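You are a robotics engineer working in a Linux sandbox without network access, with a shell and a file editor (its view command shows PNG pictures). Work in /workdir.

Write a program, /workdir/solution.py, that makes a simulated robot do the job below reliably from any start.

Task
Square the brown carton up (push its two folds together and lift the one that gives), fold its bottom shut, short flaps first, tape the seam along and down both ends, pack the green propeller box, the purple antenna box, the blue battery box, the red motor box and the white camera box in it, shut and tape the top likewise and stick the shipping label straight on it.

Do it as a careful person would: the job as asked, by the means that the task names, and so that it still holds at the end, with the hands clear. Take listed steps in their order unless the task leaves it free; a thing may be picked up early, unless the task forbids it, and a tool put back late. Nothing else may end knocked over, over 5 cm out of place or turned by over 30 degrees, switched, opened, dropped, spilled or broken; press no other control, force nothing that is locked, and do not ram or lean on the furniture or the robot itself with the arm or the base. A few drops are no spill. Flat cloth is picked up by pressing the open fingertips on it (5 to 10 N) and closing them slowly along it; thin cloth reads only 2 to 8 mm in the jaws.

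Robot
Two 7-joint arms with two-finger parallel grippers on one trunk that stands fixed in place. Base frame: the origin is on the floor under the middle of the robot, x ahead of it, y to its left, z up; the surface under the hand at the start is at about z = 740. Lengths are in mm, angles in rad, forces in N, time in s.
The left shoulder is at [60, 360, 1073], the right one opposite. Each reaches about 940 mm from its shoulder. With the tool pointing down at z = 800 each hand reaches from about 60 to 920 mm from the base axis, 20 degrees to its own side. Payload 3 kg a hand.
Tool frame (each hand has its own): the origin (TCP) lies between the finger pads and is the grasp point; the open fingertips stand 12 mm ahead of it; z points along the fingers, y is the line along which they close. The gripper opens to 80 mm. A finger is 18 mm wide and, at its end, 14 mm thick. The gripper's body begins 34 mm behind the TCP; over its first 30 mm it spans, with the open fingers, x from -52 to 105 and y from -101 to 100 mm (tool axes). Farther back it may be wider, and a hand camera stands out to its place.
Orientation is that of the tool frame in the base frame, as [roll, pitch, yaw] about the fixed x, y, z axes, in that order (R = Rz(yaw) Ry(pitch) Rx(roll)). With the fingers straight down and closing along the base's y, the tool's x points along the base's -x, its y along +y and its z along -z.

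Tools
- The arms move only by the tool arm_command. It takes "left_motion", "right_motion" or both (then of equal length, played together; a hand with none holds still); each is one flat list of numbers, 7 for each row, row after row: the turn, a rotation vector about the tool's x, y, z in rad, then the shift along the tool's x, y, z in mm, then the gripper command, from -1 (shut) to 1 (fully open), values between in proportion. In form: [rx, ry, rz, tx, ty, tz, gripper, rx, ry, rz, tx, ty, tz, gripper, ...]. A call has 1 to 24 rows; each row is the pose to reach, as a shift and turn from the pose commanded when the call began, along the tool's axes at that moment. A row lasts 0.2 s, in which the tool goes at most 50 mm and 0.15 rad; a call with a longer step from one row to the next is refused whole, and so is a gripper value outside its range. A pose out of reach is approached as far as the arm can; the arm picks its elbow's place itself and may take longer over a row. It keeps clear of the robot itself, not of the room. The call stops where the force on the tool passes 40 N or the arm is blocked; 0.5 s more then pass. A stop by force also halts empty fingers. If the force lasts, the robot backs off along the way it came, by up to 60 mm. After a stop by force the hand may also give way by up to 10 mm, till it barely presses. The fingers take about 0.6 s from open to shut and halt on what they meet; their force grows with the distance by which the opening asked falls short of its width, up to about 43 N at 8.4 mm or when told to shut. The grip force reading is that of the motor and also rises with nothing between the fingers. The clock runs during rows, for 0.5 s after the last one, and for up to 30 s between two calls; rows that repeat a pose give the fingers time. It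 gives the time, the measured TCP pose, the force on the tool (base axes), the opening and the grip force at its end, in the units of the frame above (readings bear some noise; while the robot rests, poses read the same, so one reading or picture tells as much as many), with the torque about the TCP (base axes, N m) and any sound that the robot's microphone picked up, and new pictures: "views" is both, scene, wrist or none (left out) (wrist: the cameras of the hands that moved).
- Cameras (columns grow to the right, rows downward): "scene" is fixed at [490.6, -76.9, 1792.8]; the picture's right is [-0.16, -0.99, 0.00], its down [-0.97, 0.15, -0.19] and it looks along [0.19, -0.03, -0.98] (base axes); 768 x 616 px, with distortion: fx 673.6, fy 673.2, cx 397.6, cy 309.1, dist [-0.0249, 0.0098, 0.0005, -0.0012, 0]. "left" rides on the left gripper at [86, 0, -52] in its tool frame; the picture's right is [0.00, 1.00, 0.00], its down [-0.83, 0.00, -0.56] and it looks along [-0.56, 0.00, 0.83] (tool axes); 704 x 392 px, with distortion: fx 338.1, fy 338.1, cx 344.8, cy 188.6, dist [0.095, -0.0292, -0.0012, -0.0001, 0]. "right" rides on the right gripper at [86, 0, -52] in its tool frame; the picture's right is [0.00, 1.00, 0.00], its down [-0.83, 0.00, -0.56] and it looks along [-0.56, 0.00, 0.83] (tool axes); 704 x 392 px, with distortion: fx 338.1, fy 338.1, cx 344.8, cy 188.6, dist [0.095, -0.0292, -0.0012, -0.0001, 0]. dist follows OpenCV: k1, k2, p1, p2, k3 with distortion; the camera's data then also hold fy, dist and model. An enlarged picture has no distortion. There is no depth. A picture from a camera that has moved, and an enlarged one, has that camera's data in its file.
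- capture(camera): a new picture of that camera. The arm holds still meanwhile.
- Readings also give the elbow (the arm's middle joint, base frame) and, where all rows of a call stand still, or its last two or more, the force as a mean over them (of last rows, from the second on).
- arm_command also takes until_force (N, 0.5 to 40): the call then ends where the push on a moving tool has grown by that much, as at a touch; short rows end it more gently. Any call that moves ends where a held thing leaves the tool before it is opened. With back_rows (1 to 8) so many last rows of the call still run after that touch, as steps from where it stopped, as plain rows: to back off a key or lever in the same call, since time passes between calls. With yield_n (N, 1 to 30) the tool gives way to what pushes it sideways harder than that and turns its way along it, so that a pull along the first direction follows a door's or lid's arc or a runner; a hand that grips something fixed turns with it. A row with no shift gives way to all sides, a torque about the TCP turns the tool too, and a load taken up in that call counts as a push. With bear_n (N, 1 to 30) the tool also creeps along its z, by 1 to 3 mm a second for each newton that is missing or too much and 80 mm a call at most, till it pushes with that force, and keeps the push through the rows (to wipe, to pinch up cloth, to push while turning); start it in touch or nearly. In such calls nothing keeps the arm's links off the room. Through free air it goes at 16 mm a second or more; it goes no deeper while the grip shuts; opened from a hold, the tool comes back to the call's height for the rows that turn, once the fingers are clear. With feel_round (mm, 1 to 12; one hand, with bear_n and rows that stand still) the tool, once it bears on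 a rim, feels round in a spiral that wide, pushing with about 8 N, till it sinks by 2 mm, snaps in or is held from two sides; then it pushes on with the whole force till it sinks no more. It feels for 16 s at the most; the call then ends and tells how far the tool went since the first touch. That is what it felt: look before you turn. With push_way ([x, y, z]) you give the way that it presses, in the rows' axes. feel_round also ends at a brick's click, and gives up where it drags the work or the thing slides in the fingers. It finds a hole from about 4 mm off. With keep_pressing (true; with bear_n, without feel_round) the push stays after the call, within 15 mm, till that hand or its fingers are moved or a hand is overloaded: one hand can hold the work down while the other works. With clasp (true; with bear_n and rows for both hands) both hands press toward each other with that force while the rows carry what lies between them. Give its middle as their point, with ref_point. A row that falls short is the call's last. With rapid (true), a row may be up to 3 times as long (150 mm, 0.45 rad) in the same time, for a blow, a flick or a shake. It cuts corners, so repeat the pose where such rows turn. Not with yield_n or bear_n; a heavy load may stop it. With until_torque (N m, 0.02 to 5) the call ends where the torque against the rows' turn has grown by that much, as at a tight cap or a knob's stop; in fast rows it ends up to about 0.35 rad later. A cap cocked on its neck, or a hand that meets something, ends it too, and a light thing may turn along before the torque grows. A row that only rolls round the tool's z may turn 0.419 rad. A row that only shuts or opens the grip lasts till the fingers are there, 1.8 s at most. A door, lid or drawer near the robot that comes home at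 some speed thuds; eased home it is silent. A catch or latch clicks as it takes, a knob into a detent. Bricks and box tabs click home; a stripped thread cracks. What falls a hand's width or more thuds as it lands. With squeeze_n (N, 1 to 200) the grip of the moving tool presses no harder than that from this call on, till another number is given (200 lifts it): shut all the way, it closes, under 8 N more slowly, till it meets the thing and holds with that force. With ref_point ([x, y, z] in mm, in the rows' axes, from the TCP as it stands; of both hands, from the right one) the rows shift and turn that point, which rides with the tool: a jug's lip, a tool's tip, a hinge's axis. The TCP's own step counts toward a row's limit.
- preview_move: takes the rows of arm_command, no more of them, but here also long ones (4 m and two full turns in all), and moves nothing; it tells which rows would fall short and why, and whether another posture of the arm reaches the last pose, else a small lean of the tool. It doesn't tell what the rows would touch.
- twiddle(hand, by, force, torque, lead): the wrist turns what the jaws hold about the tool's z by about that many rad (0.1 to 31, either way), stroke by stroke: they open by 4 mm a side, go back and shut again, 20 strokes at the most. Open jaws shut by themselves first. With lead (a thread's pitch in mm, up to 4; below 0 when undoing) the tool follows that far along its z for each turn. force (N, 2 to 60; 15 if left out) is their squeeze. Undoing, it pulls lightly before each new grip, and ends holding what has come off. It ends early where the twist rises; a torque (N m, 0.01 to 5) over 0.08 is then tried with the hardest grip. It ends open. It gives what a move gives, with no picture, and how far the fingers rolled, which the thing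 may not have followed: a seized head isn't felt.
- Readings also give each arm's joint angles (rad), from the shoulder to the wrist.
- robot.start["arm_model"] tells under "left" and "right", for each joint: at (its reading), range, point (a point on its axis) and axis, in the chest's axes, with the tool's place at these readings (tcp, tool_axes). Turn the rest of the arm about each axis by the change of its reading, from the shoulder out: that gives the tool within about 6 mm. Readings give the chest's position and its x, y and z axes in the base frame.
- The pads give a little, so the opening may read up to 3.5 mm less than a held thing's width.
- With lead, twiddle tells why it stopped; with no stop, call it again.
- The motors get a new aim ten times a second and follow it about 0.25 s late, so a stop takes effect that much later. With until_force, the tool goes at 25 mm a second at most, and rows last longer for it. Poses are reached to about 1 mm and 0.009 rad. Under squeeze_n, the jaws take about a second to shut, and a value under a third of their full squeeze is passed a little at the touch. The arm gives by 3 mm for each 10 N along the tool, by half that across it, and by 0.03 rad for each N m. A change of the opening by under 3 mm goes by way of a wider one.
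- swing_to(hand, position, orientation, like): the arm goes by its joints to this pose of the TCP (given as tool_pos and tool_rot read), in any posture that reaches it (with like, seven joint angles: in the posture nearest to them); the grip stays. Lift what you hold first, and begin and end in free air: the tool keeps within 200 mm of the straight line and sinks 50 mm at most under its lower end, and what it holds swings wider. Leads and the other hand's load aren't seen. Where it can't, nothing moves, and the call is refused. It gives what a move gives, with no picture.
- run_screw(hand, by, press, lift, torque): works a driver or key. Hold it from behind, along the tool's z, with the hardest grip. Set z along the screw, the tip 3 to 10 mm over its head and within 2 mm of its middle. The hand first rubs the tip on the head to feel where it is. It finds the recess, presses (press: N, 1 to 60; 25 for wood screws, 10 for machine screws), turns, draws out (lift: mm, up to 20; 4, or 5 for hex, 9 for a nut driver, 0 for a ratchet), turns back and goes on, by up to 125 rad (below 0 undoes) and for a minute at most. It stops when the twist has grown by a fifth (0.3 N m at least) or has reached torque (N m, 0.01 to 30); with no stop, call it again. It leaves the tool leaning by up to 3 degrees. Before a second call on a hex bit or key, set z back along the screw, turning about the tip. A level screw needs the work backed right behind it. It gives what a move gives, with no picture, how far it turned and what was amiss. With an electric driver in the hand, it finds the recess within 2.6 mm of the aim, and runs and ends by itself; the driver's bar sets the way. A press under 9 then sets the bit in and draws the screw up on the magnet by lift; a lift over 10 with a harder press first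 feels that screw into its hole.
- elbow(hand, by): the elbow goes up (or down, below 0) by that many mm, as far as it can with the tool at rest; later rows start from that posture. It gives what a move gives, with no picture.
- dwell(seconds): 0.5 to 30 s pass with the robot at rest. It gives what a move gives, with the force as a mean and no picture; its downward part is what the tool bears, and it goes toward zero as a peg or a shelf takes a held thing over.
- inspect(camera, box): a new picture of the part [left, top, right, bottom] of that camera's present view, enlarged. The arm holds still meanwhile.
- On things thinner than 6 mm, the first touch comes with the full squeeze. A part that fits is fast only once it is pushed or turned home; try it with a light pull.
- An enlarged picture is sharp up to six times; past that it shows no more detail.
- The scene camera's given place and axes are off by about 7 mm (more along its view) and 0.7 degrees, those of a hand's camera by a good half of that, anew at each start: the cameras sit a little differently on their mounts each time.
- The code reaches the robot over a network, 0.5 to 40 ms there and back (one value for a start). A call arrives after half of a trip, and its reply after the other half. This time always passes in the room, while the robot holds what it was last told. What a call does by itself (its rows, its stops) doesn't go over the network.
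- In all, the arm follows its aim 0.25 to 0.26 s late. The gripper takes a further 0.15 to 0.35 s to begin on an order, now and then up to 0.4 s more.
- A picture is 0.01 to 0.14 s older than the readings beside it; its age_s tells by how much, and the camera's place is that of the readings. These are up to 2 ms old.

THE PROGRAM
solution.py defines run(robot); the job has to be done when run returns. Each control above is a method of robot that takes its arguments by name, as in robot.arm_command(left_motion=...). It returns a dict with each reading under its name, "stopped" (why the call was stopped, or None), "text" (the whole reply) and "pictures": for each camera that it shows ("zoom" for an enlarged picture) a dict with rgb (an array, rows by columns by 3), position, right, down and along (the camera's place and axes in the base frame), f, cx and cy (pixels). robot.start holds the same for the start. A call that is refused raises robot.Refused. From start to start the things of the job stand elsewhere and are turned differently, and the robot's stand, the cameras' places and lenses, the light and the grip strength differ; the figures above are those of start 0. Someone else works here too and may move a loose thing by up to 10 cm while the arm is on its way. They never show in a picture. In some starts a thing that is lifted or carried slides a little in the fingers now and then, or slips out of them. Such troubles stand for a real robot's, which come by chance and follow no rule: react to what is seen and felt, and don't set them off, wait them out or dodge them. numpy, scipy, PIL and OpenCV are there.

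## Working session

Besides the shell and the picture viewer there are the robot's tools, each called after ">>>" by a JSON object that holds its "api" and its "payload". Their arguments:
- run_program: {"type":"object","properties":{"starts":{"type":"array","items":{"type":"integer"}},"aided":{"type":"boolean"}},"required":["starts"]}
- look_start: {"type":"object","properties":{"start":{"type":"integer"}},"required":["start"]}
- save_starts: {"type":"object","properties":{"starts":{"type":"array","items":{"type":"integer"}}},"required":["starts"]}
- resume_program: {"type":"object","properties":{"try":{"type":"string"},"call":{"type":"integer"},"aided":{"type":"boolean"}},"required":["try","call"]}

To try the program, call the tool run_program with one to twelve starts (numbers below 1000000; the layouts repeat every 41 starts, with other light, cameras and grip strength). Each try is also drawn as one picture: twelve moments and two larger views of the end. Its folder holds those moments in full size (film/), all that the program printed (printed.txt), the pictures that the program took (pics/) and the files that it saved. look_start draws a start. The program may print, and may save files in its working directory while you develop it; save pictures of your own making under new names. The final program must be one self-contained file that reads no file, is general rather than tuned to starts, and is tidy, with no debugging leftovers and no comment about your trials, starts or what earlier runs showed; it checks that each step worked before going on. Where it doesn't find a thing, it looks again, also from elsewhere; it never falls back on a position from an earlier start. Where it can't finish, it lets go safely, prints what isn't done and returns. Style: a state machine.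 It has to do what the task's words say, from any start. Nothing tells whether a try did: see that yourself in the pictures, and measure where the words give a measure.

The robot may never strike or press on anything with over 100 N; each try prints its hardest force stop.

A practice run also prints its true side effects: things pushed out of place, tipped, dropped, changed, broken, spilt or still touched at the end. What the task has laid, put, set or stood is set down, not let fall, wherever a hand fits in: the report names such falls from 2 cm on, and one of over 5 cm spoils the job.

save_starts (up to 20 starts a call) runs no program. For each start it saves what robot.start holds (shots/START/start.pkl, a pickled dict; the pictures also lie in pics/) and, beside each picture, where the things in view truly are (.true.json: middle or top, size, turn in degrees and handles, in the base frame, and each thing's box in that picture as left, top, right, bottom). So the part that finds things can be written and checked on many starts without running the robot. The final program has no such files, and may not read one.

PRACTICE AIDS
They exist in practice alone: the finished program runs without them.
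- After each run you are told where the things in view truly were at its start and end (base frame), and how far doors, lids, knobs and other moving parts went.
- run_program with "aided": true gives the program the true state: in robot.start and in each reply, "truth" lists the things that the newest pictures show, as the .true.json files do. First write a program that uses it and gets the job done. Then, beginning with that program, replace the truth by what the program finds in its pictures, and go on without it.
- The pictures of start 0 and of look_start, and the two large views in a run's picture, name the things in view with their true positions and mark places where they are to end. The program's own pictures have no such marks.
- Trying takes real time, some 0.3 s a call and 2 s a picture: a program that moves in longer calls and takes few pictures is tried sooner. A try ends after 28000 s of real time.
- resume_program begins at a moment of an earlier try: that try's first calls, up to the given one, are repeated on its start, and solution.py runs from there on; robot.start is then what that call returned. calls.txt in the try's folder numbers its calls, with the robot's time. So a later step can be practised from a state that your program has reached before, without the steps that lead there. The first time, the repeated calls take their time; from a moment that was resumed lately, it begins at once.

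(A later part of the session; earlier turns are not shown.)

View /tmp/a.png

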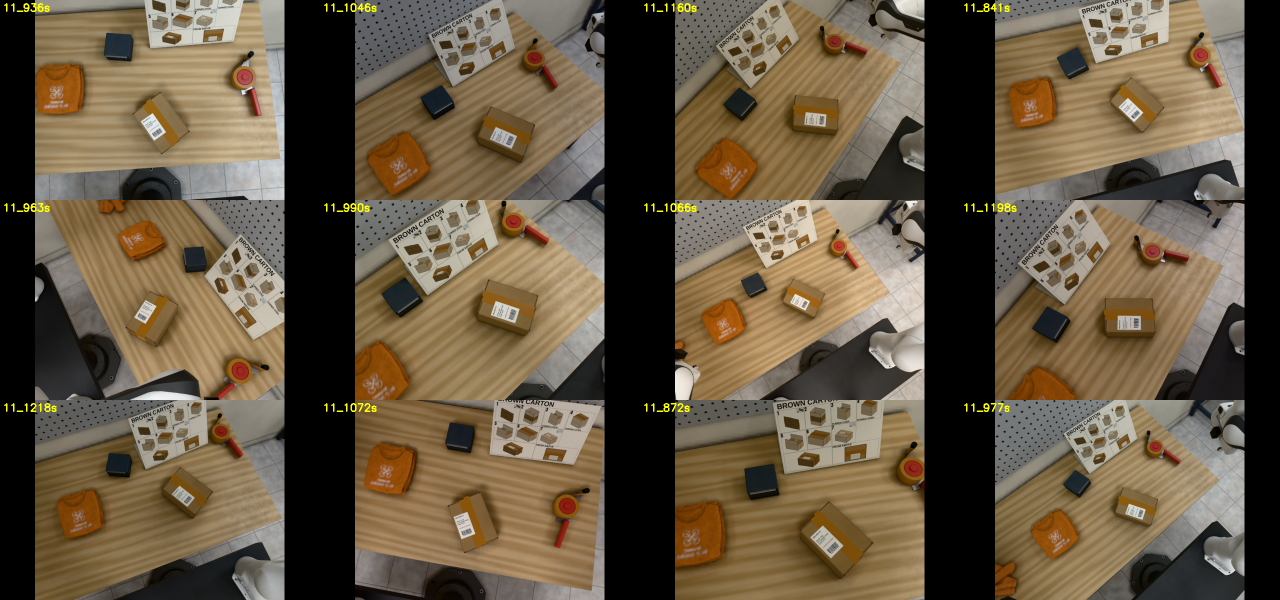

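```bash
cd /workdir; cat src/70_job.py
```

```text
# ---------------------------------------------------------------- the job

SURVEY = [{hand: Pose(np.array([540, y, HIGH + 20]), rot(X, 8 * SIDE[hand]) @ downward(-90 * SIDE[hand]), 80)
           for hand, y in zip(HANDS, ys)} for ys in ((400, -630), (130, -330))]
FACE = {'inverted': 'bottom', 'upright': 'top'}
STEPS = ['square the carton', 'shut the bottom', 'tape the bottom', *(f'pack the {name} box' for name in BOXES),
         'shut the top', 'tape the top', 'stick the label']
# Where to go on after trouble, if not with the same state, and how often a state may run for one step of the job.
RESUME = {'slide': 'clear', 'square': 'assess', 'stand': 'assess', 'flip': 'assess', 'take_gun': 'fetch_gun',
          'tape': 'fetch_gun', 'put_gun': 'fetch_gun', 'give_way': 'fetch_gun', 'stick': 'rub'}
PATIENCE = {'clear': 20, 'slide': 6, 'turn': 8, 'fold_longs': 10, 'take_gun': 8, 'tape': 8, 'fetch_gun': 14, 'pack': 12}


def sure(fit, edges=.4, colour=.3):
    return fit is not None and fit.edges > edges and fit.colour > colour and fit.seen > .35


class Job:
    """The state machine: each state is a method that gives the name of the next one."""

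    def __init__(self, robot):
        self.robot, self.arms, self.table = robot, Arms(robot), Table()
        self.eyes = Eyes(robot, self.arms)
        self.carton = None
        self.squaring_place = self.route = None
        self.taped = False          # whether a strip is on that has not been checked yet
        self.loads = {}             # per hand, the pose at which it can set down what it holds
        self.clasping = False
        self.look_alike = {}        # per box, the area of its colour that the carton shows without it
        self.todo = list(STEPS)
        self.visits = Counter()

    def run(self, state='survey'):
        while state:
            self.visits[state, self.todo[0]] += 1
            if self.tried(state) > PATIENCE.get(state, 4):
                break
            try:
                state = getattr(self, state)()
            except (Trouble, self.robot.Refused) as trouble:
                print(f'{state}: {trouble}')
                self.let_go()
                state = None if self.loads else RESUME.get(state, state)
        self.let_go()
        print('Not done: ' + ', '.join(self.todo) if self.todo else 'The job is done.')

    def tried(self, state):
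        """How often a state has run for the present step of the job."""
        return self.visits[state, self.todo[0]]

    def finished(self, step):
        if step in self.todo:
            self.todo.remove(step)

    def gun_goal(self):
        """Where the gun belongs by now."""
        return self.table.gun_home if self.taped and self.carton.attitude == 'upright' else self.table.gun_stand

    # ------------------------------------------------------------ looking

    def travel(self, **poses):
        self.arms.travel(poses, HIGH if self.carton.attitude == 'inverted' else LOW_WAY)

    def pictures_from(self, **poses):
        self.travel(**poses)
        return [self.eyes.look(hand) for hand in poses]

    def watch_pose(self, hand, side_on=None):
        """From the hand's side at the carton, with the wrist turned as it is unless told otherwise."""
        if side_on is None:
            side_on = self.arms.pose(hand).axes[:, 0] @ (SIDE[hand] * Y - Z) < -.5
        axes = sideways(hand, 70) if side_on else downward(-90 * SIDE[hand], -16)
        middle = {'flat': TABLE, 'lying': TABLE + 80, 'inverted': TABLE + 150, 'upright': TABLE + 90}
        return drawn_in(hand, gaze(self.carton.place(z=middle[self.carton.attitude]), axes, 400))

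    def fit_carton(self, views, carton, radius):
        """The carton as these views show it near a guess, and the evidence for it."""
        if carton.attitude == 'flat':
            fit = (find_large(flat_shape(), views, carton.place, radius, np.arange(-180, 180, 6)) if radius
                   else find_near(flat_shape(), views, carton.place))
            return carton._replace(place=fit.place), fit.edges - .1
        fit, flaps, skew = find_carton(views, *carton, radius)
        return Carton(carton.attitude, fit.place, flaps, skew), fit.edges

    def glance(self, views):
        """Correct the carton's place by views taken during the work, if they show it well. Gives that place."""
        carton, evidence = self.fit_carton(views, self.carton, 0)
        if evidence > .28:
            self.carton = self.carton._replace(place=carton.place)
        return self.carton.place

    def locate_carton(self, views=None, others=()):
        """Find the carton, which may also be in one of some other states. Looks from elsewhere if need be.

        An open carton shows most edges of a shut one too, so the shut one has to match clearly better.
        """
        for side_on in (None, False, True):
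            if side_on is not None or not views:
                views = self.pictures_from(**{hand: self.watch_pose(hand, side_on) for hand in HANDS})
            for radius in (0, 130):
                carton, evidence = max((self.fit_carton(views, guess, radius) for guess in (self.carton, *others)),
                                       key=lambda found: found[1] - .1 * (found[0].flaps == SHUT))
                if evidence > .3:
                    self.carton = carton
                    return views
        raise Trouble('the carton is not to be seen')

    def recognise(self, name, views):
        """Note where these views show a loose thing. Tells whether they do."""
        table, screens = self.table, self.carton.blocks() if self.carton.attitude != 'flat' else ()
        last = table.places.get(name)
        as_before = last and find_near(table.shape(name), views, last, screens)
        fits = {table.lies.get(name): as_before}
        if name == 'gun' and not (sure(as_before, colour=.7) and len(views) == 1):
            fits = {lie: find_gun(views, lie, screens, table.places.get('red'))
                    for lie in (GUN_LIES if last else [READY])}
        elif name == 'feeder' and not sure(as_before):
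            fits = {None: find_feeder(views)}
        elif name in BOXES and not sure(as_before):
            length, width, height = BOXES[name]
            for size in ((length, width, height), (length, height, width)):
                if not any(map(sure, fits.values())):
                    fits[size] = find_box(views, name, size, screens)
        lies = [lie for lie in fits if sure(fits[lie]) or name == 'gun' and sure(fits[lie], .33, .6)]
        if lies:
            table.lies[name] = max(lies, key=lambda lie: merit(fits[lie]))
            table.places[name] = fits[table.lies[name]].place
        return bool(lies)

    def look_for(self, name, hand):
        """Look for a thing from where the hand is, then from other sides. Tells whether it is seen.

        It takes two more views to be sure how a fallen gun lies.
        """
        def shown_by(views):
            if not self.recognise(name, views):
                return False
            if name != 'gun' or self.table.lies[name] == READY:
                return True
            sides = overlooks(hand, self.table.places[name]())
            return self.recognise(name, [view for side in sides for view in self.pictures_from(**{hand: side})])

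        points = self.arms.lost_at + [self.table.places.get(name, Place(620, 100, 0))()]
        poses = [pose for point in points for pose in overlooks(hand, point)] + [both[hand] for both in SURVEY]
        seen = shown_by([self.eyes.look(hand)]) or any(shown_by(self.pictures_from(**{hand: pose})) for pose in poses)
        if seen:
            self.arms.lost_at = []
        return seen

    def find(self, name, hand):
        if not self.look_for(name, hand):
            raise Trouble(f'the {name} thing is not to be seen')

    def reach_for(self, name, hand, pose, offset):
        """Bring a hand near its pose at a thing and look again. Gives the corrected pose, or None if it has moved."""
        before, lie, near = self.table.places[name], self.table.lies.get(name), pose.shifted(offset)
        self.travel(**{hand: near})
        if name == 'gun' and lie != READY:
            return pose
        self.find(name, hand)
        now = self.table.places[name]
        if not now.near(before, 10, 8) or self.table.lies.get(name) != lie:
            return None
        if np.linalg.norm(self.arms.pose(hand).point - near.point) > 25:
            self.travel(**{hand: near})
        return pose.carried(before, now)

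    # ------------------------------------------------------------ handling

    def rest(self, hand):
        if np.linalg.norm(self.arms.pose(hand).point - REST[hand].point) > 20:
            self.travel(**{hand: REST[hand]})

    def close_in(self, hand, pose):
        if (self.arms.go(hand, pose.back(35), until_force=12) or self.arms.go(hand, pose.back(25), until_force=12)
                or self.arms.go(hand, pose, until_force=8, step=5, loaded=True)):
            raise Trouble('something is in the way of the fingers')

    def take_hold(self, hand, width, squeeze):
        before = self.arms.opening(hand)
        shut = self.arms.grip(hand, 0, squeeze_n=squeeze)
        if abs(shut + 1.5 - width) > 5:
            self.arms.grip(hand, before)
            raise Trouble(f'the fingers shut to {shut:.0f} mm instead of {width} mm')

    def pick_up(self, hand, pose, width, squeeze):
        self.close_in(hand, pose)
        self.take_hold(hand, width, squeeze)
        self.loads[hand] = pose

    def release(self, hand):
        self.arms.grip(hand, self.loads.pop(hand).opening)
        self.arms.go(hand, self.arms.pose(hand).back(40).opened(None))

    def set_down(self, hand, from_afar=True):
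        held = self.loads[hand].opened(None)
        if from_afar:
            self.travel(**{hand: held.shifted(35 * Z)})
        self.arms.go(hand, held.shifted(22 * Z))
        self.arms.touch(hand, held.shifted(-8 * Z), 4)
        self.release(hand)

    def press_and_slide(self, hand, path, force, step):
        """Set the fingertips on a thing and take it along."""
        self.arms.go(hand, path[0].shifted(12 * Z))
        if not self.arms.touch(hand, path[0].shifted(-10 * Z), 3):
            raise Trouble('the fingers found nothing to press on')
        sunk = (self.arms.pose(hand).point - path[0].point) * Z
        self.arms.bear(hand, [pose.shifted(sunk) for pose in path[:1] * 4 + path[1:]], -Z, force, step=step, turn=4)
        self.arms.go(hand, self.arms.pose(hand).shifted(30 * Z).opened(None))

    def make(self, move):
        """Lift or drag a thing to another place, and look where it has come to lie."""
        name, hand = move.name, move.hand
        self.rest('right' if hand == 'left' else 'left')
        start = self.reach_for(name, hand, move.start, -(130 if name == 'gun' else 70) * move.start.axes[:, 2])
        if start is None:
            return
        if move.way == 'dragged':
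            self.press_and_slide(hand, [start, move.end], 10 if name == 'gun' else 4, 5)
        else:
            self.pick_up(hand, start, start.opening - 24, 200 if name == 'gun' else 25)
        if move.way == 'slid':
            here = self.table.places[name]
            goal = move.place._replace(yaw=here.yaw + wrap(move.place.yaw - here.yaw))
            self.arms.go(hand, *(start.carried(here, here.toward(goal, share)).opened(None)
                                 for share in np.linspace(0, 1, 12)), step=15, turn=5, loaded=True)
            self.release(hand)
        elif move.way != 'dragged':
            self.arms.go(hand, start.shifted(50 * Z).opened(None), step=20, loaded=True)
            self.loads[hand] = move.end
            if move.way == 'low':
                self.arms.go(hand, move.end.shifted(40 * Z).opened(None), step=30)
            self.set_down(hand, from_afar=move.way == 'high')
        self.table.places[name] = move.place
        self.arms.go(hand, drawn_in(hand, move.end.back(90).opened(80)))
        self.find(name, hand)

    def lead(self, goal):
        """Take the empty carton to a place by the upright long flap at the right hand's side."""
        arms, (attitude, here, _, skew) = self.arms, self.carton
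        pinch = Pose(rot(Z, -skew) @ [0, -HALF_SHORT, top_of(attitude) + 61], DOWN, 50)
        self.travel(left=REST['left'], right=pinch.within(here).back(60))
        self.close_in('right', pinch.within(here))
        self.take_hold('right', CARD, 200)
        held = pinch.opened(0)
        arms.go('right', *(held.shifted(6 * Z).within(here.toward(goal, share)) for share in np.linspace(0, 1, 19)),
                held.within(goal), loaded=True)
        arms.grip('right', 40)

    def shift(self, goal):
        """Bring the standing carton to another place, and look where it has come to stand."""
        attitude, here, flaps, _ = self.carton
        if attitude == 'inverted' and (abs(flaps[2]) < 15 or abs(wrap(here.yaw - goal.yaw)) > 40):
            self.lead(goal)
        else:
            z = top_of(attitude) - 22
            self.carry(shift_pose, HALF_SHORT + CARD / 2, (here, z, 0), (goal, z, 0), z + 10)
        self.carton = self.carton._replace(place=goal)
        self.locate_carton()

    def carry(self, pose_of, half, start, end, lift):
        """Clasp the carton between both hands and set it down anew; start and end are (place, height, twist)."""
        def both(stages, **options):
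            self.arms.move({hand: [pose_of(hand, half + gap, z + up, twist).within(place)
                                   for (place, z, twist), gap, up in stages] for hand in HANDS}, **options)

        def on_the_way(share):
            """The wrists turn best while the hands are square to the trunk."""
            place, twist = start[0].toward(end[0], share), end[2] - start[2]
            askew = max(0, 1 - 2 * np.sin(np.pi * share)) if twist else 1
            return place._replace(yaw=place.yaw * askew), lift, start[2] + twist * share

        self.travel(**{hand: pose_of(hand, half + 60, start[1] + 110, start[2]).within(start[0]) for hand in HANDS})
        both([(start, 45, 40), (start, 30, 0)])
        both([(start, 18, 0)])
        both([(start, -4.5, 0)] * 3, step=6, loaded=True)
        if (self.arms.force('left') - self.arms.force('right')) @ start[0].axes[:, 1] < 4:
            raise Trouble('the hands do not hold the carton')
        self.clasping = True
        both([(on_the_way(share), -4.5, 0) for share in np.linspace(0, 1, 13)] + [(end, -4.5, 8)], step=25, loaded=True)
        both([(end, -4.5, 0)], step=4, loaded=True)
        self.clasping = False
        both([(end, 20, 0), (end, 50, 30)], step=20, loaded=True)
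        both([(end, 75, 70), ((end[0]._replace(yaw=0), *end[1:]), 130, 200)])

    def let_go(self):
        """Set down whatever is held, and take both hands clear. An empty hand makes room first."""
        arms = self.arms

        def unclasp():
            arms.move({hand: [arms.aim[hand].shifted(-130 * Z)] for hand in HANDS}, until_force=5, step=5, loaded=True)
< truncated lines 294-502 >
...))
        place = self.glance(self.pictures_from(left=self.watch_pose('left', True)))
        self.travel(left=catching_pose(attitude, 0, 110, 70).within(place))
        arms.go('left', catching_pose(attitude, 0, 10, 50).within(place))
        arms.go('left', catching_pose(attitude, 0, 10).within(place))
        arms.go('left', *(catching_pose(attitude, angle).within(place) for angle in range(0, 91, 10)),
                step=8, loaded=True)
        arms.go('right', *(long_flap_pose('right', attitude, *stage).within(place)
                           for stage in ((70, 45), (45, 45), (20, 45), (0, 45, 15), (0, 130, 90))), loaded=True)
        arms.go('left', straddle_pose(attitude).within(place), step=3, turn=3, loaded=True)
        if not 4 < arms.force('left')[2] < 30:
            raise Trouble('the left hand does not hold the flaps down')
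        self.carton = self.carton._replace(flaps=SHUT)
        self.finished(f'shut the {FACE[attitude]}')
        return 'take_gun'

    def take_gun(self):
        """Pick the tape gun up and carry it low to the carton."""
        table = self.table
        room = table.room_between_arms(self.carton.place, table.places['gun'])
        if table.lies['gun'] != READY or room < ARM_ROOM - 15:
            raise Trouble('the gun cannot be taken as it lies')
        grasp = self.reach_for('gun', 'right', gun_grasp().within(table.places['gun']), np.array([0, -60, 120]))
        if grasp is None:
            return 'take_gun'
        way = table.choose_gun_way(grasp, self.carton)
        self.pick_up('right', grasp, 22, 200)
        self.arms.go('right', *way, step=30, loaded=True)
        return 'tape'

    def tape(self):
        """Roll the tape up the far end, along the seam and down the near end, and cut it."""
        arms, (attitude, place, _, _) = self.arms, self.carton
        lengthwise = place.axes[:, 0]

        def roller(x, up, lean, y=0.0):
            return gun_pose(x, top_of(attitude) + up, lean, y).within(place)

        def roll(stages, way, force, give, depth):
            """Go through some stages, as deep along a way as gives a force or as the grip bears. Gives that depth."""
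            for stage in stages:
                opening = arms.opening('right')
                for _ in range(8):
                    arms.go('right', *[roller(*stage).shifted(way * depth)] * 3, step=8, turn=3.5, loaded=True)
                    push = (weight - arms.force('right')) @ way
                    if arms.opening('right') > 27:
                        raise Trouble('the gun is caught')
                    if arms.opening('right') > opening + .55:
                        break
                    depth += np.clip((force - push) * give, -2.5, 2.5)
                    if push > min(force - 1, 4.6):
                        break
                else:
                    raise Trouble('the roller does not meet the carton')
            return depth

        arms.go('right', *(pose.within(place) for pose in gun_approach(attitude)), step=30)
        arms.go('right', *[roller(FAR_WALL + 10, -WALL_TAPE, FAR_LEAN)] * 4)
        weight = arms.force('right')
        slip = 3 - roll([(FAR_WALL, -WALL_TAPE, FAR_LEAN)], -lengthwise, 3.3, 1, 1)
        roll([(FAR_WALL, up, FAR_LEAN) for up in (-WALL_TAPE, -30, -11)], -lengthwise, 6, 1.2, 5.5 - slip)
        arms.go('right', *(roller(x + slip, up, lean) for x, up, lean in (
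            (FAR_WALL - 3, 0, FAR_LEAN), (FAR_WALL, 12, FAR_LEAN), (112, 24, -7), (99, 24, 0))), step=6, loaded=True)
        if not arms.touch('right', roller(99 + slip, 0, 0), 5):
            raise Trouble('the roller does not meet the carton')
        top = (roller(0, ROLLER_RADIUS, 0).point - arms.pose('right').point)[2] + 1
        before_left_hand = place.local(arms.pose('left').point)[0] + 100
        top = roll([(x, ROLLER_RADIUS, 0) for x in np.linspace(99 + slip, before_left_hand, 4)], -Z, 9, .4, top)

        held = arms.pose('left').opened(None)
        arms.go('left', held.shifted(30 * Z), held.shifted(place.axes @ [-20, 120, 60]),
                *(steady_pose(attitude, *stage).within(place) for stage in ((50, 60), (20,))))
        arms.go('left', steady_pose(attitude, 10).within(place))
        arms.go('left', steady_pose(attitude, -9).within(place), step=5, loaded=True)

        for x, lean, force in ((-25, -14, 8), (-50, -28, 7), (-76, -40, 6), (-102, -50, 6)):
            top = roll([(x + slip, ROLLER_RADIUS, lean)], -Z, force, .5, top)
        arms.go('right', *(roller(x + slip, ROLLER_RADIUS - top - down, lean) for x, down, lean in (
            (-108, 0, -50), (-117, -1, -52), (-131, 0, -60), (-131, 19, NEAR_LEAN))), step=5, loaded=True)
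        wall = slip - 1
        for hop in ((-11,), (-11, -30), (-30, -WALL_TAPE)):     # pushed down this wall, the roller would wedge
            arms.go('right', *(roller(wall - 7 - FAR_WALL, up, NEAR_LEAN) for up in hop), step=6, loaded=True)
            wall = roll([(-FAR_WALL, hop[-1], NEAR_LEAN)], lengthwise, 5.6, .6, wall)
        for depth in (-4, 6):
            arms.go('right', roller(wall + depth - FAR_WALL, -WALL_TAPE, CUTTING_LEAN),
                    turn=3, loaded=True, until_force=8)
            if 'snap' in arms.reply['text']:
                break
        arms.go('right', roller(-FAR_WALL - 30, -WALL_TAPE, CUTTING_LEAN), step=6, loaded=True)
        return 'put_gun'

    def put_gun(self):
        """Lay the tape gun back, and take the left hand off the carton."""
        table, (attitude, place, _, _) = self.table, self.carton
        self.taped = True
        grasp = self.loads['right'] = self.loads['right'].carried(table.places['gun'], self.gun_goal())
        table.places['gun'] = self.gun_goal()
        aside = gun_pose(-FAR_WALL - 25, top_of(attitude) - WALL_TAPE, -20, -135).within(place)
        self.arms.go('right', aside, *table.choose_gun_way(grasp, self.carton)[::-1], step=30)
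        self.set_down('right', from_afar=False)
        self.arms.go('left', *(steady_pose(attitude, *stage).within(place) for stage in ((20,), (100, 100))),
                     loaded=True)
        return 'check_tape'

    def fetch_gun(self):
        """See where the gun lies, and bring it to where it belongs."""
        table = self.table
        if self.taped and self.tried('fetch_gun') >= PATIENCE['fetch_gun']:
            print('The gun is not back in its place.')
            return 'check_tape'
        views = self.locate_carton(others=[] if self.taped else [self.carton._replace(flaps=AJAR)])
        self.rest('left')
        self.recognise('gun', views)
        seen = self.look_for('gun', 'right')
        if seen and table.gun_lies_at(self.gun_goal()):
            return 'check_tape' if self.taped else 'fold_longs'
        move = seen and table.gun_move(self.gun_goal(), self.carton.blocks())
        if move:
            self.make(move)
            return 'fetch_gun'
        if self.carton.can_be_clasped() and self.tried('give_way') < 2:
            return 'give_way'
        raise Trouble('found no way to get at the gun' if seen else 'the gun is not to be seen')

    def give_way(self):
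        """Take the carton away from the fallen gun."""
        self.shift(self.table.choose_refuge(self.carton))
        return 'fetch_gun'

    def check_tape(self):
        """See that the strip covers the seam and goes down both ends; if not, another one is laid."""
        attitude, place = self.carton[:2]
        top = top_of(attitude)
        views = self.pictures_from(**{
            hand: gaze(place(70 * SIDE[hand], 0, top - 20), downward(place.yaw - 90 * SIDE[hand] - 45, -25), 290)
            for hand in HANDS})
        self.locate_carton(views)
        spots = [(x, 0, X) for x in range(10, 91, 20)] + [(HALF_LONG + CARD / 2, down, Z) for down in (13, 30, 50)]
        whole = all(tape_contrast(view, self.carton.place, [x * SIDE[hand], 0, top - down], way) > .03
                    for hand, view in zip(HANDS, views) for x, down, way in spots)
        self.taped = False
        if not whole and self.tried('put_gun') < 3:
            return 'fold_longs'
        if not whole:
            print(f'The tape on the {FACE[attitude]} may have a gap.')
        self.finished(f'tape the {FACE[attitude]}')
        return 'flip' if attitude == 'inverted' else 'peel'

    def flip(self):
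        """Turn the carton over, its taped bottom down."""
        self.carry(flip_pose, HALF_SHORT + CARD / 2, (self.carton.place, MIDDLE['inverted'] - FLIP_OFFSET, -180),
                   (self.table.spot, MIDDLE['upright'] + FLIP_OFFSET, 0), TABLE + 185)
        self.carton = Carton('upright', self.table.spot)
        return 'assess'

    def spread(self):
        """Bend the long top flaps outward, to make room for the hand."""
        place = self.carton.place
        self.travel(**{hand: spreading_path(hand)[0].within(place) for hand in HANDS})
        self.arms.both(lambda hand: spreading_path(hand)[1:2], place)
        self.arms.both(lambda hand: spreading_path(hand)[2:3], place)
        self.arms.both(lambda hand: spreading_path(hand)[3:], place, step=15, loaded=True)
        self.carton = self.carton._replace(flaps=SPREAD)
        self.locate_carton()
        return 'pack' if max(self.carton.flaps[2:]) < -55 or self.tried('spread') > 2 else 'spread'

    def pack(self):
        """See what is in the carton, and put the next box in."""
        arms, table = self.arms, self.table
        above = gaze(self.carton.place(z=TABLE + 20), downward(self.carton.place.yaw, 22), 330)
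        views = self.pictures_from(left=above, right=self.watch_pose('right', True))
        self.locate_carton(views)
        self.carton = self.carton._replace(flaps=SPREAD)
        for name in table.loose_boxes():
            area = area_inside(views[0], name, self.carton.place)
            if area - self.look_alike.setdefault(name, area) < .35 * np.prod(BOXES[name][:2]):
                break
            self.finished(f'pack the {name} box')
            del table.places[name]
        else:
            return 'fold_shorts'
        grasp = table.packing_grasp(name, table.places[name], self.carton.place)
        if not grasp:
            self.make(table.rearrangement([name], functools.partial(table.packing_grasp, carton=self.carton.place),
                                          self.carton.blocks()))
            return 'pack'
        pose = self.reach_for(name, 'left', grasp, -70 * grasp.axes[:, 2])
        if pose is None:
            return 'pack'
        width = pose.opening - 24
        self.pick_up('left', pose, width, 25)
        arms.go('left', pose.shifted(60 * Z).opened(None), step=20, loaded=True)
        _, x, y = PACKING[name]
        inside = Pose(np.array([x, y, TABLE + 72]), downward(0 if x > 0 else -180))
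        self.travel(left=inside.within(self.carton.place).raised(TABLE + 250))
        inside = inside.within(self.glance([self.eyes.look(hand) for hand in HANDS]))
        arms.go('left', inside.shifted(110 * Z))
        arms.go('left', inside, until_force=4, step=5)
        if arms.pose('left').point[2] > inside.point[2] + 16:
            raise Trouble(f'the {name} box does not go down into the carton')
        if arms.opening('left') > width / 2:
            self.look_alike[name] = 0
        del self.loads['left']
        arms.grip('left', width + 5)
        arms.go('left', inside.shifted(170 * Z), step=25, loaded=True)
        return 'pack'

    def peel(self):
        """Pinch the label's free end and draw it off the feeder."""
        arms = self.arms
        self.rest('right')
        pose = label_pinch_pose().within(self.table.places['feeder'])
        pose = self.reach_for('feeder', 'left', pose, 50 * Z - 50 * pose.axes[:, 2])
        if pose is None:
            return 'peel'
        feeder = self.table.places['feeder']
        arms.go('left', pose.back(45))
        arms.go('left', pose.back(30))
        if arms.go('left', pose.shifted(2 * Z), step=5, loaded=True, until_force=8):
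            raise Trouble('something is in the way of the fingers')
        arms.go('left', *(pose.shifted(up * Z).opened(opening) for up, opening in PINCH), squeeze_n=200, loaded=True)
        arms.go('left', *(pose.shifted(feeder.axes @ [x, 0, up]).opened(0)
                          for x, up in ((5, 35), (-5, 70), (-20, 120))), step=6, loaded=True)
        left_behind = feeder.all(circle(20, 0, LABEL_HEIGHT, 20))
        if self.eyes.look('left').colour_at('white', left_behind).mean() > .5:
            raise Trouble('the label is still on the feeder')
        return 'stick'

    def stick(self):
        """Lay the label on, far end first; the right hand holds it there while the left one lets go."""
        arms = self.arms
        self.travel(left=label_laying_pose(0, 150).within(self.carton.place), right=self.watch_pose('right', True))
        place = self.glance([self.eyes.look(hand) for hand in HANDS])
        arms.go('left', label_laying_pose(0, 95).within(place))
        arms.go('left', *(label_laying_pose(*stage).within(place)
                          for stage in ((0, 69), (-10, 58), (-19, 44), (-26, 30), (-30, 21), (-32, 15))), step=5)
        press = fingertip([42, 18, top_of('upright')], sideways('right', 51), 4, -9).within(place)
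        arms.go('right', press.shifted(place.axes @ [0, -80, 60]), press.shifted(15 * Z))
        arms.go('right', press.shifted(8 * Z))
        arms.go('right', press.shifted(-4 * Z), step=3, loaded=True)
        arms.go('left', *[label_laying_pose(-32, 17, 10).within(place)] * 4,
                label_laying_pose(-65, 20).within(place), step=3, loaded=True)
        leaving = label_laying_pose(-80, 120).within(place)
        arms.go('left', leaving, leaving.shifted([50, 200, 50]), loaded=True)
        arms.go('right', press.shifted(15 * Z), press.shifted(place.axes @ [0, -150, 100]), loaded=True)
        return 'rub'

    def rub(self):
        """Press the label on all along, and see that it lies straight."""
        top = top_of('upright')
        views = self.locate_carton()
        place = self.carton.place
        label = find_large(label_shape(top), views, place.moved(0, 38), 40, np.arange(-20, 21, 4))
        if label.colour < .3:
            self.arms.grip('left', 0)
            return 'stick'
        dabs = [fingertip([x, 0, top], DOWN, 20).within(label.place) for x in (38, 19, 0, -19, -38)]
        self.travel(left=dabs[0].shifted(40 * Z), right=self.watch_pose('right', True))
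        for dab in dabs:
            self.arms.go('left', dab.shifted(10 * Z))
            self.arms.go('left', *[dab.shifted(-4 * Z)] * 3, dab.shifted(10 * Z), step=4, loaded=True)
        views = self.locate_carton()
        label = find_near(label_shape(top), views, label.place)
        if sure(label) and abs(wrap(label.place.yaw - self.carton.place.yaw, 180)) < 6:
            self.finished('stick the label')
        return None


def run(robot):
    Job(robot).run()
```

```bash
cd /workdir; cat src/40_paths.py
```

```text
# ---------------------------------------------------------------- hand poses and paths

DOWN = np.diag([-1.0, 1.0, -1.0])       # fingers down, closing along y, the camera toward -x
SHOULDERS = {hand: np.array([60, 360 * SIDE[hand], 1073]) for hand in HANDS}
CAMERA = np.array([86, 0, -52.0])       # in the tool's frame
GAZE = unit([-.45, 0, .89])             # the middle of the picture's part above the fingers
HIGH = TABLE + 370                      # clear of everything on the table
LOW_WAY = TABLE + 300                   # the same, unless the carton stands on its open flaps
GUN_GRIP = np.array([-40, -17.6, 0])    # in the gun's frame
GUN_TILT = 18.0                         # of the hand on the gun: the handle then rests against it and cannot droop
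FAR_WALL = HALF_LONG + CARD / 2 + ROLLER_RADIUS     # the roller's x on an end wall
FAR_LEAN, NEAR_LEAN = -11.0, -66.0      # of the gun at the end walls: even a weak grip then bears the roller's push
CARRYING_LEAN = -60.0                   # keeps the gun low and its handle toward the open table
CUTTING_LEAN = -29.0                    # brings the blade to the near wall
WALL_TAPE = 50.0                        # how far down the end walls the tape goes
STAND_OFFSET = 42.0                     # of the clasp from the lying carton's middle, upward
FLIP_OFFSET = 21.0                      # of the clasp from half the walls' height, toward the top
# Heights and openings at the label: the hand rises as it shuts, so that the lower pad follows the free end's swing.
PINCH = ((3.5, 23), (3.5, 23), (7, 15), (10.5, 8), (14, 0), (14, 0), (14, 0))


class Pose(namedtuple('Pose', 'point axes opening', defaults=[None])):
    """A pose of a tool; an opening of None leaves the fingers as they are."""

    def shifted(self, by):
        return self._replace(point=self.point + by)

    def back(self, by):
        return self.shifted(-by * self.axes[:, 2])

    def raised(self, z):
        return self._replace(point=at_height(self.point, max(z, self.point[2])))

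    def righted(self, degrees):
        """Turned so that the fingers point more downward; level fingers turn by the whole angle."""
        turn = Rotation.from_rotvec(np.cross(Z, self.axes[:, 2]) * np.radians(degrees))
        return self._replace(axes=turn.as_matrix() @ self.axes)

    def opened(self, opening):
        return self._replace(opening=opening)

    def toward(self, other, share):
        turn = Rotation.from_matrix(self.axes.T @ other.axes).as_rotvec()
        return Pose(self.point + (other.point - self.point) * share,
                    self.axes @ Rotation.from_rotvec(turn * share).as_matrix(), other.opening)

    def within(self, place):
        return Pose(place.all(self.point), place.axes @ self.axes, self.opening)

    def carried(self, old, new):
        """The same pose relative to a thing that went from one place to another."""
        return Pose(old.local(self.point), old.axes.T @ self.axes, self.opening).within(new)


def fingertip(point, axes, opening=None, x=0.0, y=0.0):
    """The pose that brings the spot (x, y) of the fingertips' plane to a point."""
    return Pose(np.asarray(point, float) - axes @ [x, y, 12], axes, opening)


def downward(azimuth=0.0, pitch=0.0):
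    return rot(Z, azimuth) @ rot(Y, pitch) @ DOWN


def sideways(hand, lean, twist=0.0):
    """The hand comes from its own side, leaning by this much from upright, the camera on top."""
    return rot(Y, twist) @ rot(X, -SIDE[hand] * lean) @ downward(90 * SIDE[hand])


def gaze(point, axes, distance):
    """The pose from which the hand's camera sees a point."""
    return Pose(point - axes @ (CAMERA + GAZE * distance), axes, 80)


def overlooks(hand, point):
    """Two poses from which a hand's camera looks down on a point of the table."""
    return [drawn_in(hand, gaze(at_height(point, TABLE), downward(azimuth * SIDE[hand]), 460)) for azimuth in (0, -90)]


def azimuth_of(axes):
    return np.degrees(np.arctan2(-axes[0, 1], axes[1, 1]))


def easy_posture(hand, pose):
    """The joint angles (rad) that reach a pose with the elbow about on top, and how strained they are."""
    s, z = SIDE[hand], pose.axes[:, 2]
    last = np.linspace(-3.35, 1.8, 52)
    out = -np.outer(np.cos(last), pose.axes[:, 0]) - s * np.outer(np.sin(last), pose.axes[:, 1])
    hinge = np.outer(np.cos(last), pose.axes[:, 1]) - s * np.outer(np.sin(last), pose.axes[:, 0])
    wrist = pose.back(207).point - 88 * out - SHOULDERS[hand]
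    span, level = np.linalg.norm(wrist, axis=1), np.hypot(wrist[:, 0], wrist[:, 1])
    dip = np.arccos(np.minimum((span ** 2 + 47600) / (786 * span), 1)) + .21 - np.arcsin(wrist[:, 2] / span)
    ahead = wrist * [1, 1, 0] / level[:, None]
    forearm = ahead * np.cos(dip)[:, None] - np.outer(np.sin(dip), Z)
    over = ahead * np.sin(dip)[:, None] + np.outer(np.cos(dip), Z)
    roll = -s * np.arctan2((hinge * over).sum(1), ahead[:, 0] * hinge[:, 1] - ahead[:, 1] * hinge[:, 0])
    bend = np.arctan2((forearm * out).sum(1), forearm @ z)
    strain = np.abs((forearm * hinge).sum(1)) + np.maximum(np.abs(roll) - 2.3, 0) + np.maximum(-.15 - bend, 0)
    strain += np.maximum(260 - span, 0) / 100 + np.maximum(span - 712, 0) / 20
    k = np.argmin(strain + .08 * np.abs(roll))
    return np.array([-s * np.arctan2(wrist[k, 1], wrist[k, 0]), .1, 0, 2.1, roll[k], bend[k], last[k]]), strain[k]


def wrist_turn(hand, joints):
    """The turn from the forearm to the tool."""
    return Rotation.from_euler('ZYZ', joints[4:] * [-SIDE[hand], 1, -SIDE[hand]])


def reach_left(hand, pose):
    """How much farther the arm could stretch."""
    x, y, z = (SHOULDERS[hand] - pose.back(207).point) @ pose.axes
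    return 715 - np.hypot(np.hypot(x, y) - 88, z)


def drawn_in(hand, pose):
    """The pose, shifted toward the shoulder as far as needed to reach it."""
    while reach_left(hand, pose) < 15:
        pose = pose.shifted(10 * unit(at_height(SHOULDERS[hand] - pose.point, 0)))
    return pose


def hand_balls(pose):
    """The hand and wrist as rows of centre and radius."""
    half = (80 if pose.opening is None else pose.opening) / 2
    balls = [(0, y, z, 22) for y in (-79, -52, -26, 0, 26, 52, 79) for z in (-56, -84)]
    balls += [(-34, 0, -60, 20), (50, 0, -72, 18), (91, 0, -62, 24), (0, 0, -132, 50), (0, 0, -215, 95)]
    for s in (-1, 1):
        balls += [(0, s * (half + 7), 4, 8), (0, s * (half + 13), -11, 11), (0, s * (half + 14), -26, 12)]
        balls += [(x, s * 93, -42, 9) for x in (-11, 11)]
    balls = np.array(balls, float)
    balls[:, :3] = pose.point + balls[:, :3] @ pose.axes.T
    return balls


def forearm_balls(hand, pose):
    """The forearm: its broad end stands off from the tool's axis toward the shoulder; the rest rises to the elbow."""
    point, z = pose.back(207).point, pose.axes[:, 2]
    hinge = unit(np.cross(z, SHOULDERS[hand] - point))
    wrist = point + 88 * np.cross(hinge, z)
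    rising = unit(SHOULDERS[hand] + 300 * Z - wrist)
    offsets = -85 * hinge, 0 * hinge, 85 * hinge, 90 * rising, 180 * rising
    return np.array([(*(wrist + offset), 60) for offset in offsets])


def arm_balls(hand, pose):
    return np.vstack([hand_balls(pose), forearm_balls(hand, pose)])


def between_balls(some, others):
    return np.min(np.linalg.norm(some[:, None, :3] - others[:, :3], axis=-1) - some[:, None, 3] - others[:, 3])


def lowest(balls):
    return np.min(balls[:, 2] - balls[:, 3])


def block_balls(blocks, spacing=25):
    """Points on the edges of blocks, as balls without radius."""
    lines = np.concatenate([b.edges() for b in blocks])
    points = np.vstack([points_on(lines, *sample_lines(lines, spacing)), *(b.corners() for b in blocks)])
    return np.column_stack([points, np.zeros(len(points))])


def balls_along(poses, hand=None):
    """The hand at some poses; with the forearm if it is told which hand."""
    return np.vstack([arm_balls(hand, pose) if hand else hand_balls(pose) for pose in poses])


def balls_within(balls, place):
    return np.column_stack([place.all(balls[:, :3]), balls[:, 3]])


def clearance(balls, blocks):
    return min((np.min(b.distance(balls[:, :3]) - balls[:, 3]) for b in blocks), default=np.inf)


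def fold_pose(hand, angle, lift, bite):
    """A hand at its fold of the flat carton, opened to an angle, in the flat carton's frame.

    With a lift of 0 the long panel lies on the table, with 1 the two folds are level.
    """
    opened = np.radians(angle)
    rise = lift * np.arctan2(150 * np.sin(opened), 210 + 150 * np.cos(opened))
    hinge = np.array([0, -30, TABLE + np.interp(angle, [10, 60], [4.4, 6.6])])
    left = hinge + 210 * np.array([0, np.cos(rise), np.sin(rise)])
    right = hinge + 150 * np.array([0, -np.cos(opened - rise), np.sin(opened - rise)])
    inward = unit(right - left) * bite
    if hand == 'left':
        lean = np.clip(angle - np.degrees(rise) - 15, 6, np.interp(lift, [.3, 1], [35, 75]))
        return fingertip(left + inward, rot(X, -lean) @ downward(-90), 50, -9)
    return fingertip(right - inward, rot(X, np.interp(angle, [10, 60], [8, 30])) @ downward(90), 50, -9)


def squaring_path(hand):
    """Push the folds together, lift the one that gives, go on past square and come back."""
    stages = [(angle, np.clip((angle - 15) / 30, 0, 1)) for angle in (2, 2, 5, 8, 11, *range(15, 136, 5))]
    stages += [(angle, 1) for angle in range(130, 109, -5)] + [(105, .8), (105, .6), (102, .4), (100, .3), (96, .2)]
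    return [fold_pose(hand, angle, lift, np.interp(angle, [8, 25, 40], [9, 2, 0])) for angle, lift in stages]


def clasp_pose(hand, half, z, twist, lean=68):
    """A hand with both fingertips on a wall that is half a width from the middle."""
    return fingertip([0, SIDE[hand] * (half + 9 * abs(np.cos(np.radians(lean)))), z], sideways(hand, lean, twist), 60)


def flip_pose(hand, half, z, twist):
    return clasp_pose(hand, half, z, twist, np.interp(abs(twist), [0, 180], [68, 122]))


def shift_pose(hand, half, z, twist=0.0):
    return clasp_pose(hand, half, z, twist, 60)


def short_flap_pose(hand, attitude, inward, up, roll=15):
    """One finger at a short flap, inward and up from its hinge. The left hand has the flap at +x."""
    s = SIDE[hand]
    axes = rot(Y, roll * s) @ (downward(-90) if attitude == 'inverted' else downward(-90 * s, -12))
    point = [s * (HALF_LONG - inward), 0, MIDDLE[attitude] + SHORT_HINGE + up]
    return fingertip(point, axes, 80, y=-40 * s * np.sign(axes[0, 1]))


def short_flap_path(hand, attitude):
    """Fold a short flap in. The empty carton's flaps are bent far past flat, so that they stay down."""
    stages = [(-38, 115, 5), (-38, 48, 5), (-25, 48, 8), (0, 44), (20, 32), (29, 15), (29, 0), (29, -9)]
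    if attitude == 'inverted':
        stages += [(29, -15), (24, -30, 10), (18, -32, 7), (14, -32, 5), (10, -32, 3.5), (6, -32, 2),
                   *[(2, -32, 0)] * 4, (20, -25, 10), (29, -10)]
    return [short_flap_pose(hand, attitude, *stage) for stage in stages + [(29, 20), (20, 60, 10), (0, 115, 5)]]


def holding_path():
    """The left hand's fingers take the two short top flaps down, one after the other.

    The gap between these flaps is as wide as the open fingers, so the hand first leans to the one at +x.
    """
    stages = [(70, 110, 15), (70, 62, 15), (66, 52, 15), (52, 38, 15), (43, 28, 15), (45, 18, 11), (54, 1, 0)]
    return [fingertip([x, 45, MIDDLE['upright'] + SHORT_HINGE + up], rot(Y, tilt) @ downward(-90, -10), 80, y=54)
            for x, up, tilt in stages]


def long_flap_pose(hand, attitude, angle, radius, off=0.0, x=82.0, inside=False):
    """The fingertips on the long flap at the hand's side, which is bent inward by an angle."""
    s = SIDE[hand]
    bent = rot(X, s * angle)
    normal = bent @ Y * (-s if inside else s)
    axes = downward(-90 * s, -22) if inside else sideways(hand, 65)
    hinge = np.array([x, s * HALF_SHORT, MIDDLE[attitude] + LONG_HINGE])
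    point = hinge + bent @ Z * radius + normal * (CARD / 2 + 9 * abs(axes[:, 0] @ normal) + off)
    return fingertip(point, axes, 40 if inside else 6)


def spreading_path(hand):
    """Bend a long top flap far outward from the inside, so that it stays out of the hand's way."""
    stages = [(0, 150, 20), (0, 100, 20), (0, 68, 20)]
    stages += [(-angle, np.interp(angle, [0, 45, 90], [68, 62, 54])) for angle in range(0, 151, 10)]
    stages += [(-angle, 54) for angle in range(135, 50, -15)] + [(-40, 150)]
    return [long_flap_pose(hand, 'upright', *stage, x=0, inside=True) for stage in stages]


def closing_path(hand, attitude, angle, x=82.0):
    """Come behind a long flap that stands at an angle, and bend it flat."""
    if angle < -25:
        stages = [(-60, 160), (angle - 25, 105), (angle - 33, 60)]
    else:
        stages = [(0, 130, 60), (0, 45, 40), (min(angle, 45), 45, 18)]
    bends = np.linspace(max(stages[-1][0], -100), 90, int(90 - stages[-1][0]) // 10 + 1)
    stages += [(bend, np.interp(bend, [0, 50], [62 if angle < -25 else 45, 45])) for bend in bends] + [(90, 45, -2)]
    return [long_flap_pose(hand, attitude, *stage, x=x) for stage in stages]


def top_of(attitude):
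    return MIDDLE[attitude] + LONG_HINGE + CARD / 2


def catching_pose(attitude, angle, off=0.0, up=0.0):
    """The left hand bends its long flap with one finger, leaning away from the right arm."""
    point = np.array([-80, HALF_SHORT, MIDDLE[attitude] + LONG_HINGE + up]) + rot(X, angle) @ [0, CARD / 2 + off, 39]
    return fingertip(point, rot(X, -18) @ DOWN, 80, y=40)


def straddle_pose(attitude):
    """The left hand presses a finger on each long flap."""
    return fingertip([-80, 0, top_of(attitude) - 6], downward(0, -8), 80)


def steady_pose(attitude, up, out=0.0):
    """The left hand holds the carton down beside the seam."""
    return fingertip([10, 55 + out, top_of(attitude) + up], sideways('left', 65), 50, -9)


def gun_pose(x, z, lean, y=0.0):
    """The right hand with the gun's roller at this place; the handle leans toward +x by the angle."""
    gun = rot(Y, lean) @ np.column_stack([-Z, X, -Y])
    return Pose(np.array([x, y, z]) + gun @ (GUN_GRIP - ROLLER), gun @ downward(0, -GUN_TILT))


def gun_balls(pose):
    """The gun in the hand."""
    rims = [circle(*centre[:2], face, radius, count) for face in (-27, 27)
            for centre, radius, count in ((ROLL, 54, 12), (ROLLER, ROLLER_RADIUS, 6))]
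    points = np.vstack([*rims, HANDLE.corners()]) - GUN_GRIP
    return np.column_stack([pose.point + points @ downward(0, -GUN_TILT) @ pose.axes.T, np.full(len(points), 3)])


def gun_grasp(lie=READY, opening=60):
    """The right hand at the handle of the gun that lies on a side; it keeps clear of a plate that is on top."""
    origin, axes = gun_frame(lie)
    grip = GUN_GRIP - (12 if lie.roll else 0) * X
    return Pose(origin + axes @ grip, downward(0, -GUN_TILT - 1 - lie.slope), opening)


def gun_holds(lie):
    """Ways to hold the lying gun: those by which it can be lifted, and further ones by which it can be slid."""
    origin, axes = gun_frame(lie)
    hands = [downward(azimuth, pitch) for pitch in (0, -20, 20, -35, 35) for azimuth in (0, 180)]
    by_handle = [Pose(origin + axes @ [x, GUN_GRIP[1], 0], hand, 59 if lie.roll % 180 else 48).raised(TABLE + 20)
                 for hand in hands for x in (-85, -125)]
    by_roll = [Pose(origin + axes @ ROLL, hand, 77).back(38) for hand in hands]
    ends = [block.carried(origin, axes) for block in (HANDLE, Block(ROLLER, (14, 14, 29)))]
    by_roll = [pose for pose in by_roll if clearance(balls_along(pose.back(by) for by in (0, 25, 50)), ends) > 12]
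    by_roller = [Pose(origin + axes @ ROLLER, hand, 77).raised(TABLE + 20) for hand in hands if lie.slope > -10]
    return (by_roll, by_handle + by_roller) if lie.roll % 180 else ([gun_grasp(lie, 48)], by_handle)


def gun_release(lie, hold):
    """Where a hand lets go of the lifted gun, so that it comes onto its plate, or from its other side onto an edge."""
    if lie.roll == 0:
        return gun_grasp(READY, hold.opening)
    if lie.roll == 180:
        return Pose(np.array([-52, 60, TABLE + 100]), rot(X, 75) @ gun_grasp().axes, hold.opening)
    side = np.sign(lie.roll)
    edge, tilt = np.array([0, 27 * side, TABLE]), rot(X, -40 * side)
    return Pose(np.array([0, -54 * side, TABLE]) + tilt @ (hold.point - edge), tilt @ hold.axes, hold.opening)


def gun_way(grasp, place, x, y):
    """The way just over the table on which the gun is turned on edge, its roller ending at x, y from the carton."""
    end = gun_pose(x, TABLE, CARRYING_LEAN, y).within(place)
    poses = [grasp.toward(end, share) for share in np.linspace(0, 1, 9)]
    return [pose.shifted((TABLE + 22 - lowest(np.vstack([gun_balls(pose), hand_balls(pose)]))) * Z) for pose in poses]


def gun_approach(attitude):
    """The gun comes round the carton's far corner and rises to its attitude for taping."""
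    return [gun_pose(FAR_WALL + x, top_of(attitude) - WALL_TAPE, lean, y)
            for x, lean, y in ((45, -42, -140), (42, -25, -85), (24, FAR_LEAN, -20), (16, FAR_LEAN, 0))]


def label_pinch_pose():
    """The left hand's jaws over and under the label's free end, in the feeder's frame."""
    return fingertip([-35, 0, LABEL_HEIGHT], rot(Y, -55) @ downward(-90), 34)


def label_laying_pose(x, up, opening=None):
    return fingertip([x, 38, top_of('upright') + up], rot(Y, -42) @ downward(-90), opening)


def work_poses():
    """The poses that bound the work round the carton's spot, in its frame: by hand, and with the gun."""
    poses = {}
    for hand in HANDS:
        poses[hand] = [flip_pose(hand, half, MIDDLE['upright'] + FLIP_OFFSET, 0) for half in (75, 110)]
        poses[hand] += spreading_path(hand)[12:19:3] + closing_path(hand, 'upright', -75)[:5]
        poses[hand] += short_flap_path(hand, 'upright')[:3]
        poses[hand] += [clasp_pose(hand, half, MIDDLE['inverted'], 45).shifted(STAND_OFFSET * X) for half in (105, 140)]
    taping = [gun_pose(x, top_of(attitude) + up, lean) for attitude in MIDDLE for x, up, lean in (
        (FAR_WALL + 14, -WALL_TAPE, FAR_LEAN), (FAR_WALL + 14, 20, -10), (99, 24, 0),
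        (-FAR_WALL - 12, -12, NEAR_LEAN), (-FAR_WALL - 4, -WALL_TAPE, NEAR_LEAN))]
    return poses, taping


def within_reach(hand, pose):
    """Whether an arm can come down to a pose without strain."""
    poses = pose, pose.back(70), drawn_in(hand, pose.back(70).raised(LOW_WAY))
    return all(reach_left(hand, pose) > 12 and easy_posture(hand, pose)[1] < .15 for pose in poses)


def grasps(hand, place, size, pitches, rolls, at_end=False):
    """Ways to take a box, each with a measure of its awkwardness.

    At its end, a box is held by the top edge and hangs low once the hand is upright.
    """
    for quarter, pitch, roll in itertools.product(range(4), pitches, rolls):
        along, across = size[:2] if quarter % 2 == 0 else size[1::-1]
        if across > 50:
            continue
        turned = place.moved(turn=90 * quarter)
        axes = turned.axes @ rot(X, roll) @ downward(0, pitch)
        if at_end:
            pose = Pose(turned(along / 2, 0, TABLE + size[2]) + axes @ [4, 0, 1], axes, across + 24)
        else:
            pose = Pose(turned(z=TABLE + size[2] - 1), axes, across + 24)
        if within_reach(hand, pose):
            yield pose, abs(pitch) / 6 + abs(roll) + abs(wrap(turned.yaw + 90 * SIDE[hand])) / 60


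def presses(hand, place, tops):
    """Ways to set an edge of the shut fingers on a thing, each with a measure of its awkwardness."""
    for top, azimuth, pitch in itertools.product(tops, range(-180, 180, 30), (-20, 20, -32, 32, 45)):
        pose = fingertip(place(*top), downward(azimuth, pitch), 4, -9 * np.sign(pitch))
        if within_reach(hand, pose):
            yield pose, abs(top[0]) / 2 + abs(pitch) / 6 + abs(wrap(azimuth + 90 * SIDE[hand])) / 60
```

```bash
cd /workdir; for s in 263 272; do echo == $s; awk '/STATE tape/{n++} /STATE put_gun/{p=0} /STATE tape/{p=1} p&&n<=2' runs/083_start$s/log.txt | sed 's/ q\[[^]]*\]//g' | grep -v "| L" | awk '/STATE/{print; k=0} {a[k++]=$0} /tape:56[0-9]|tape:57[0-9]|tape:58/' | cut -c1-210; done; grep -n "def tape" src/70_job.py solution.py
```

```text
== 263
STATE tape call 134 t 231
STATE tape call 215 t 377
== 272
STATE tape call 157 t 278
STATE tape call 239 t 433
src/70_job.py:532:    def tape(self):
solution.py:764:def tape_contrast(view, place, point, way):
solution.py:2302:    def tape(self):
```

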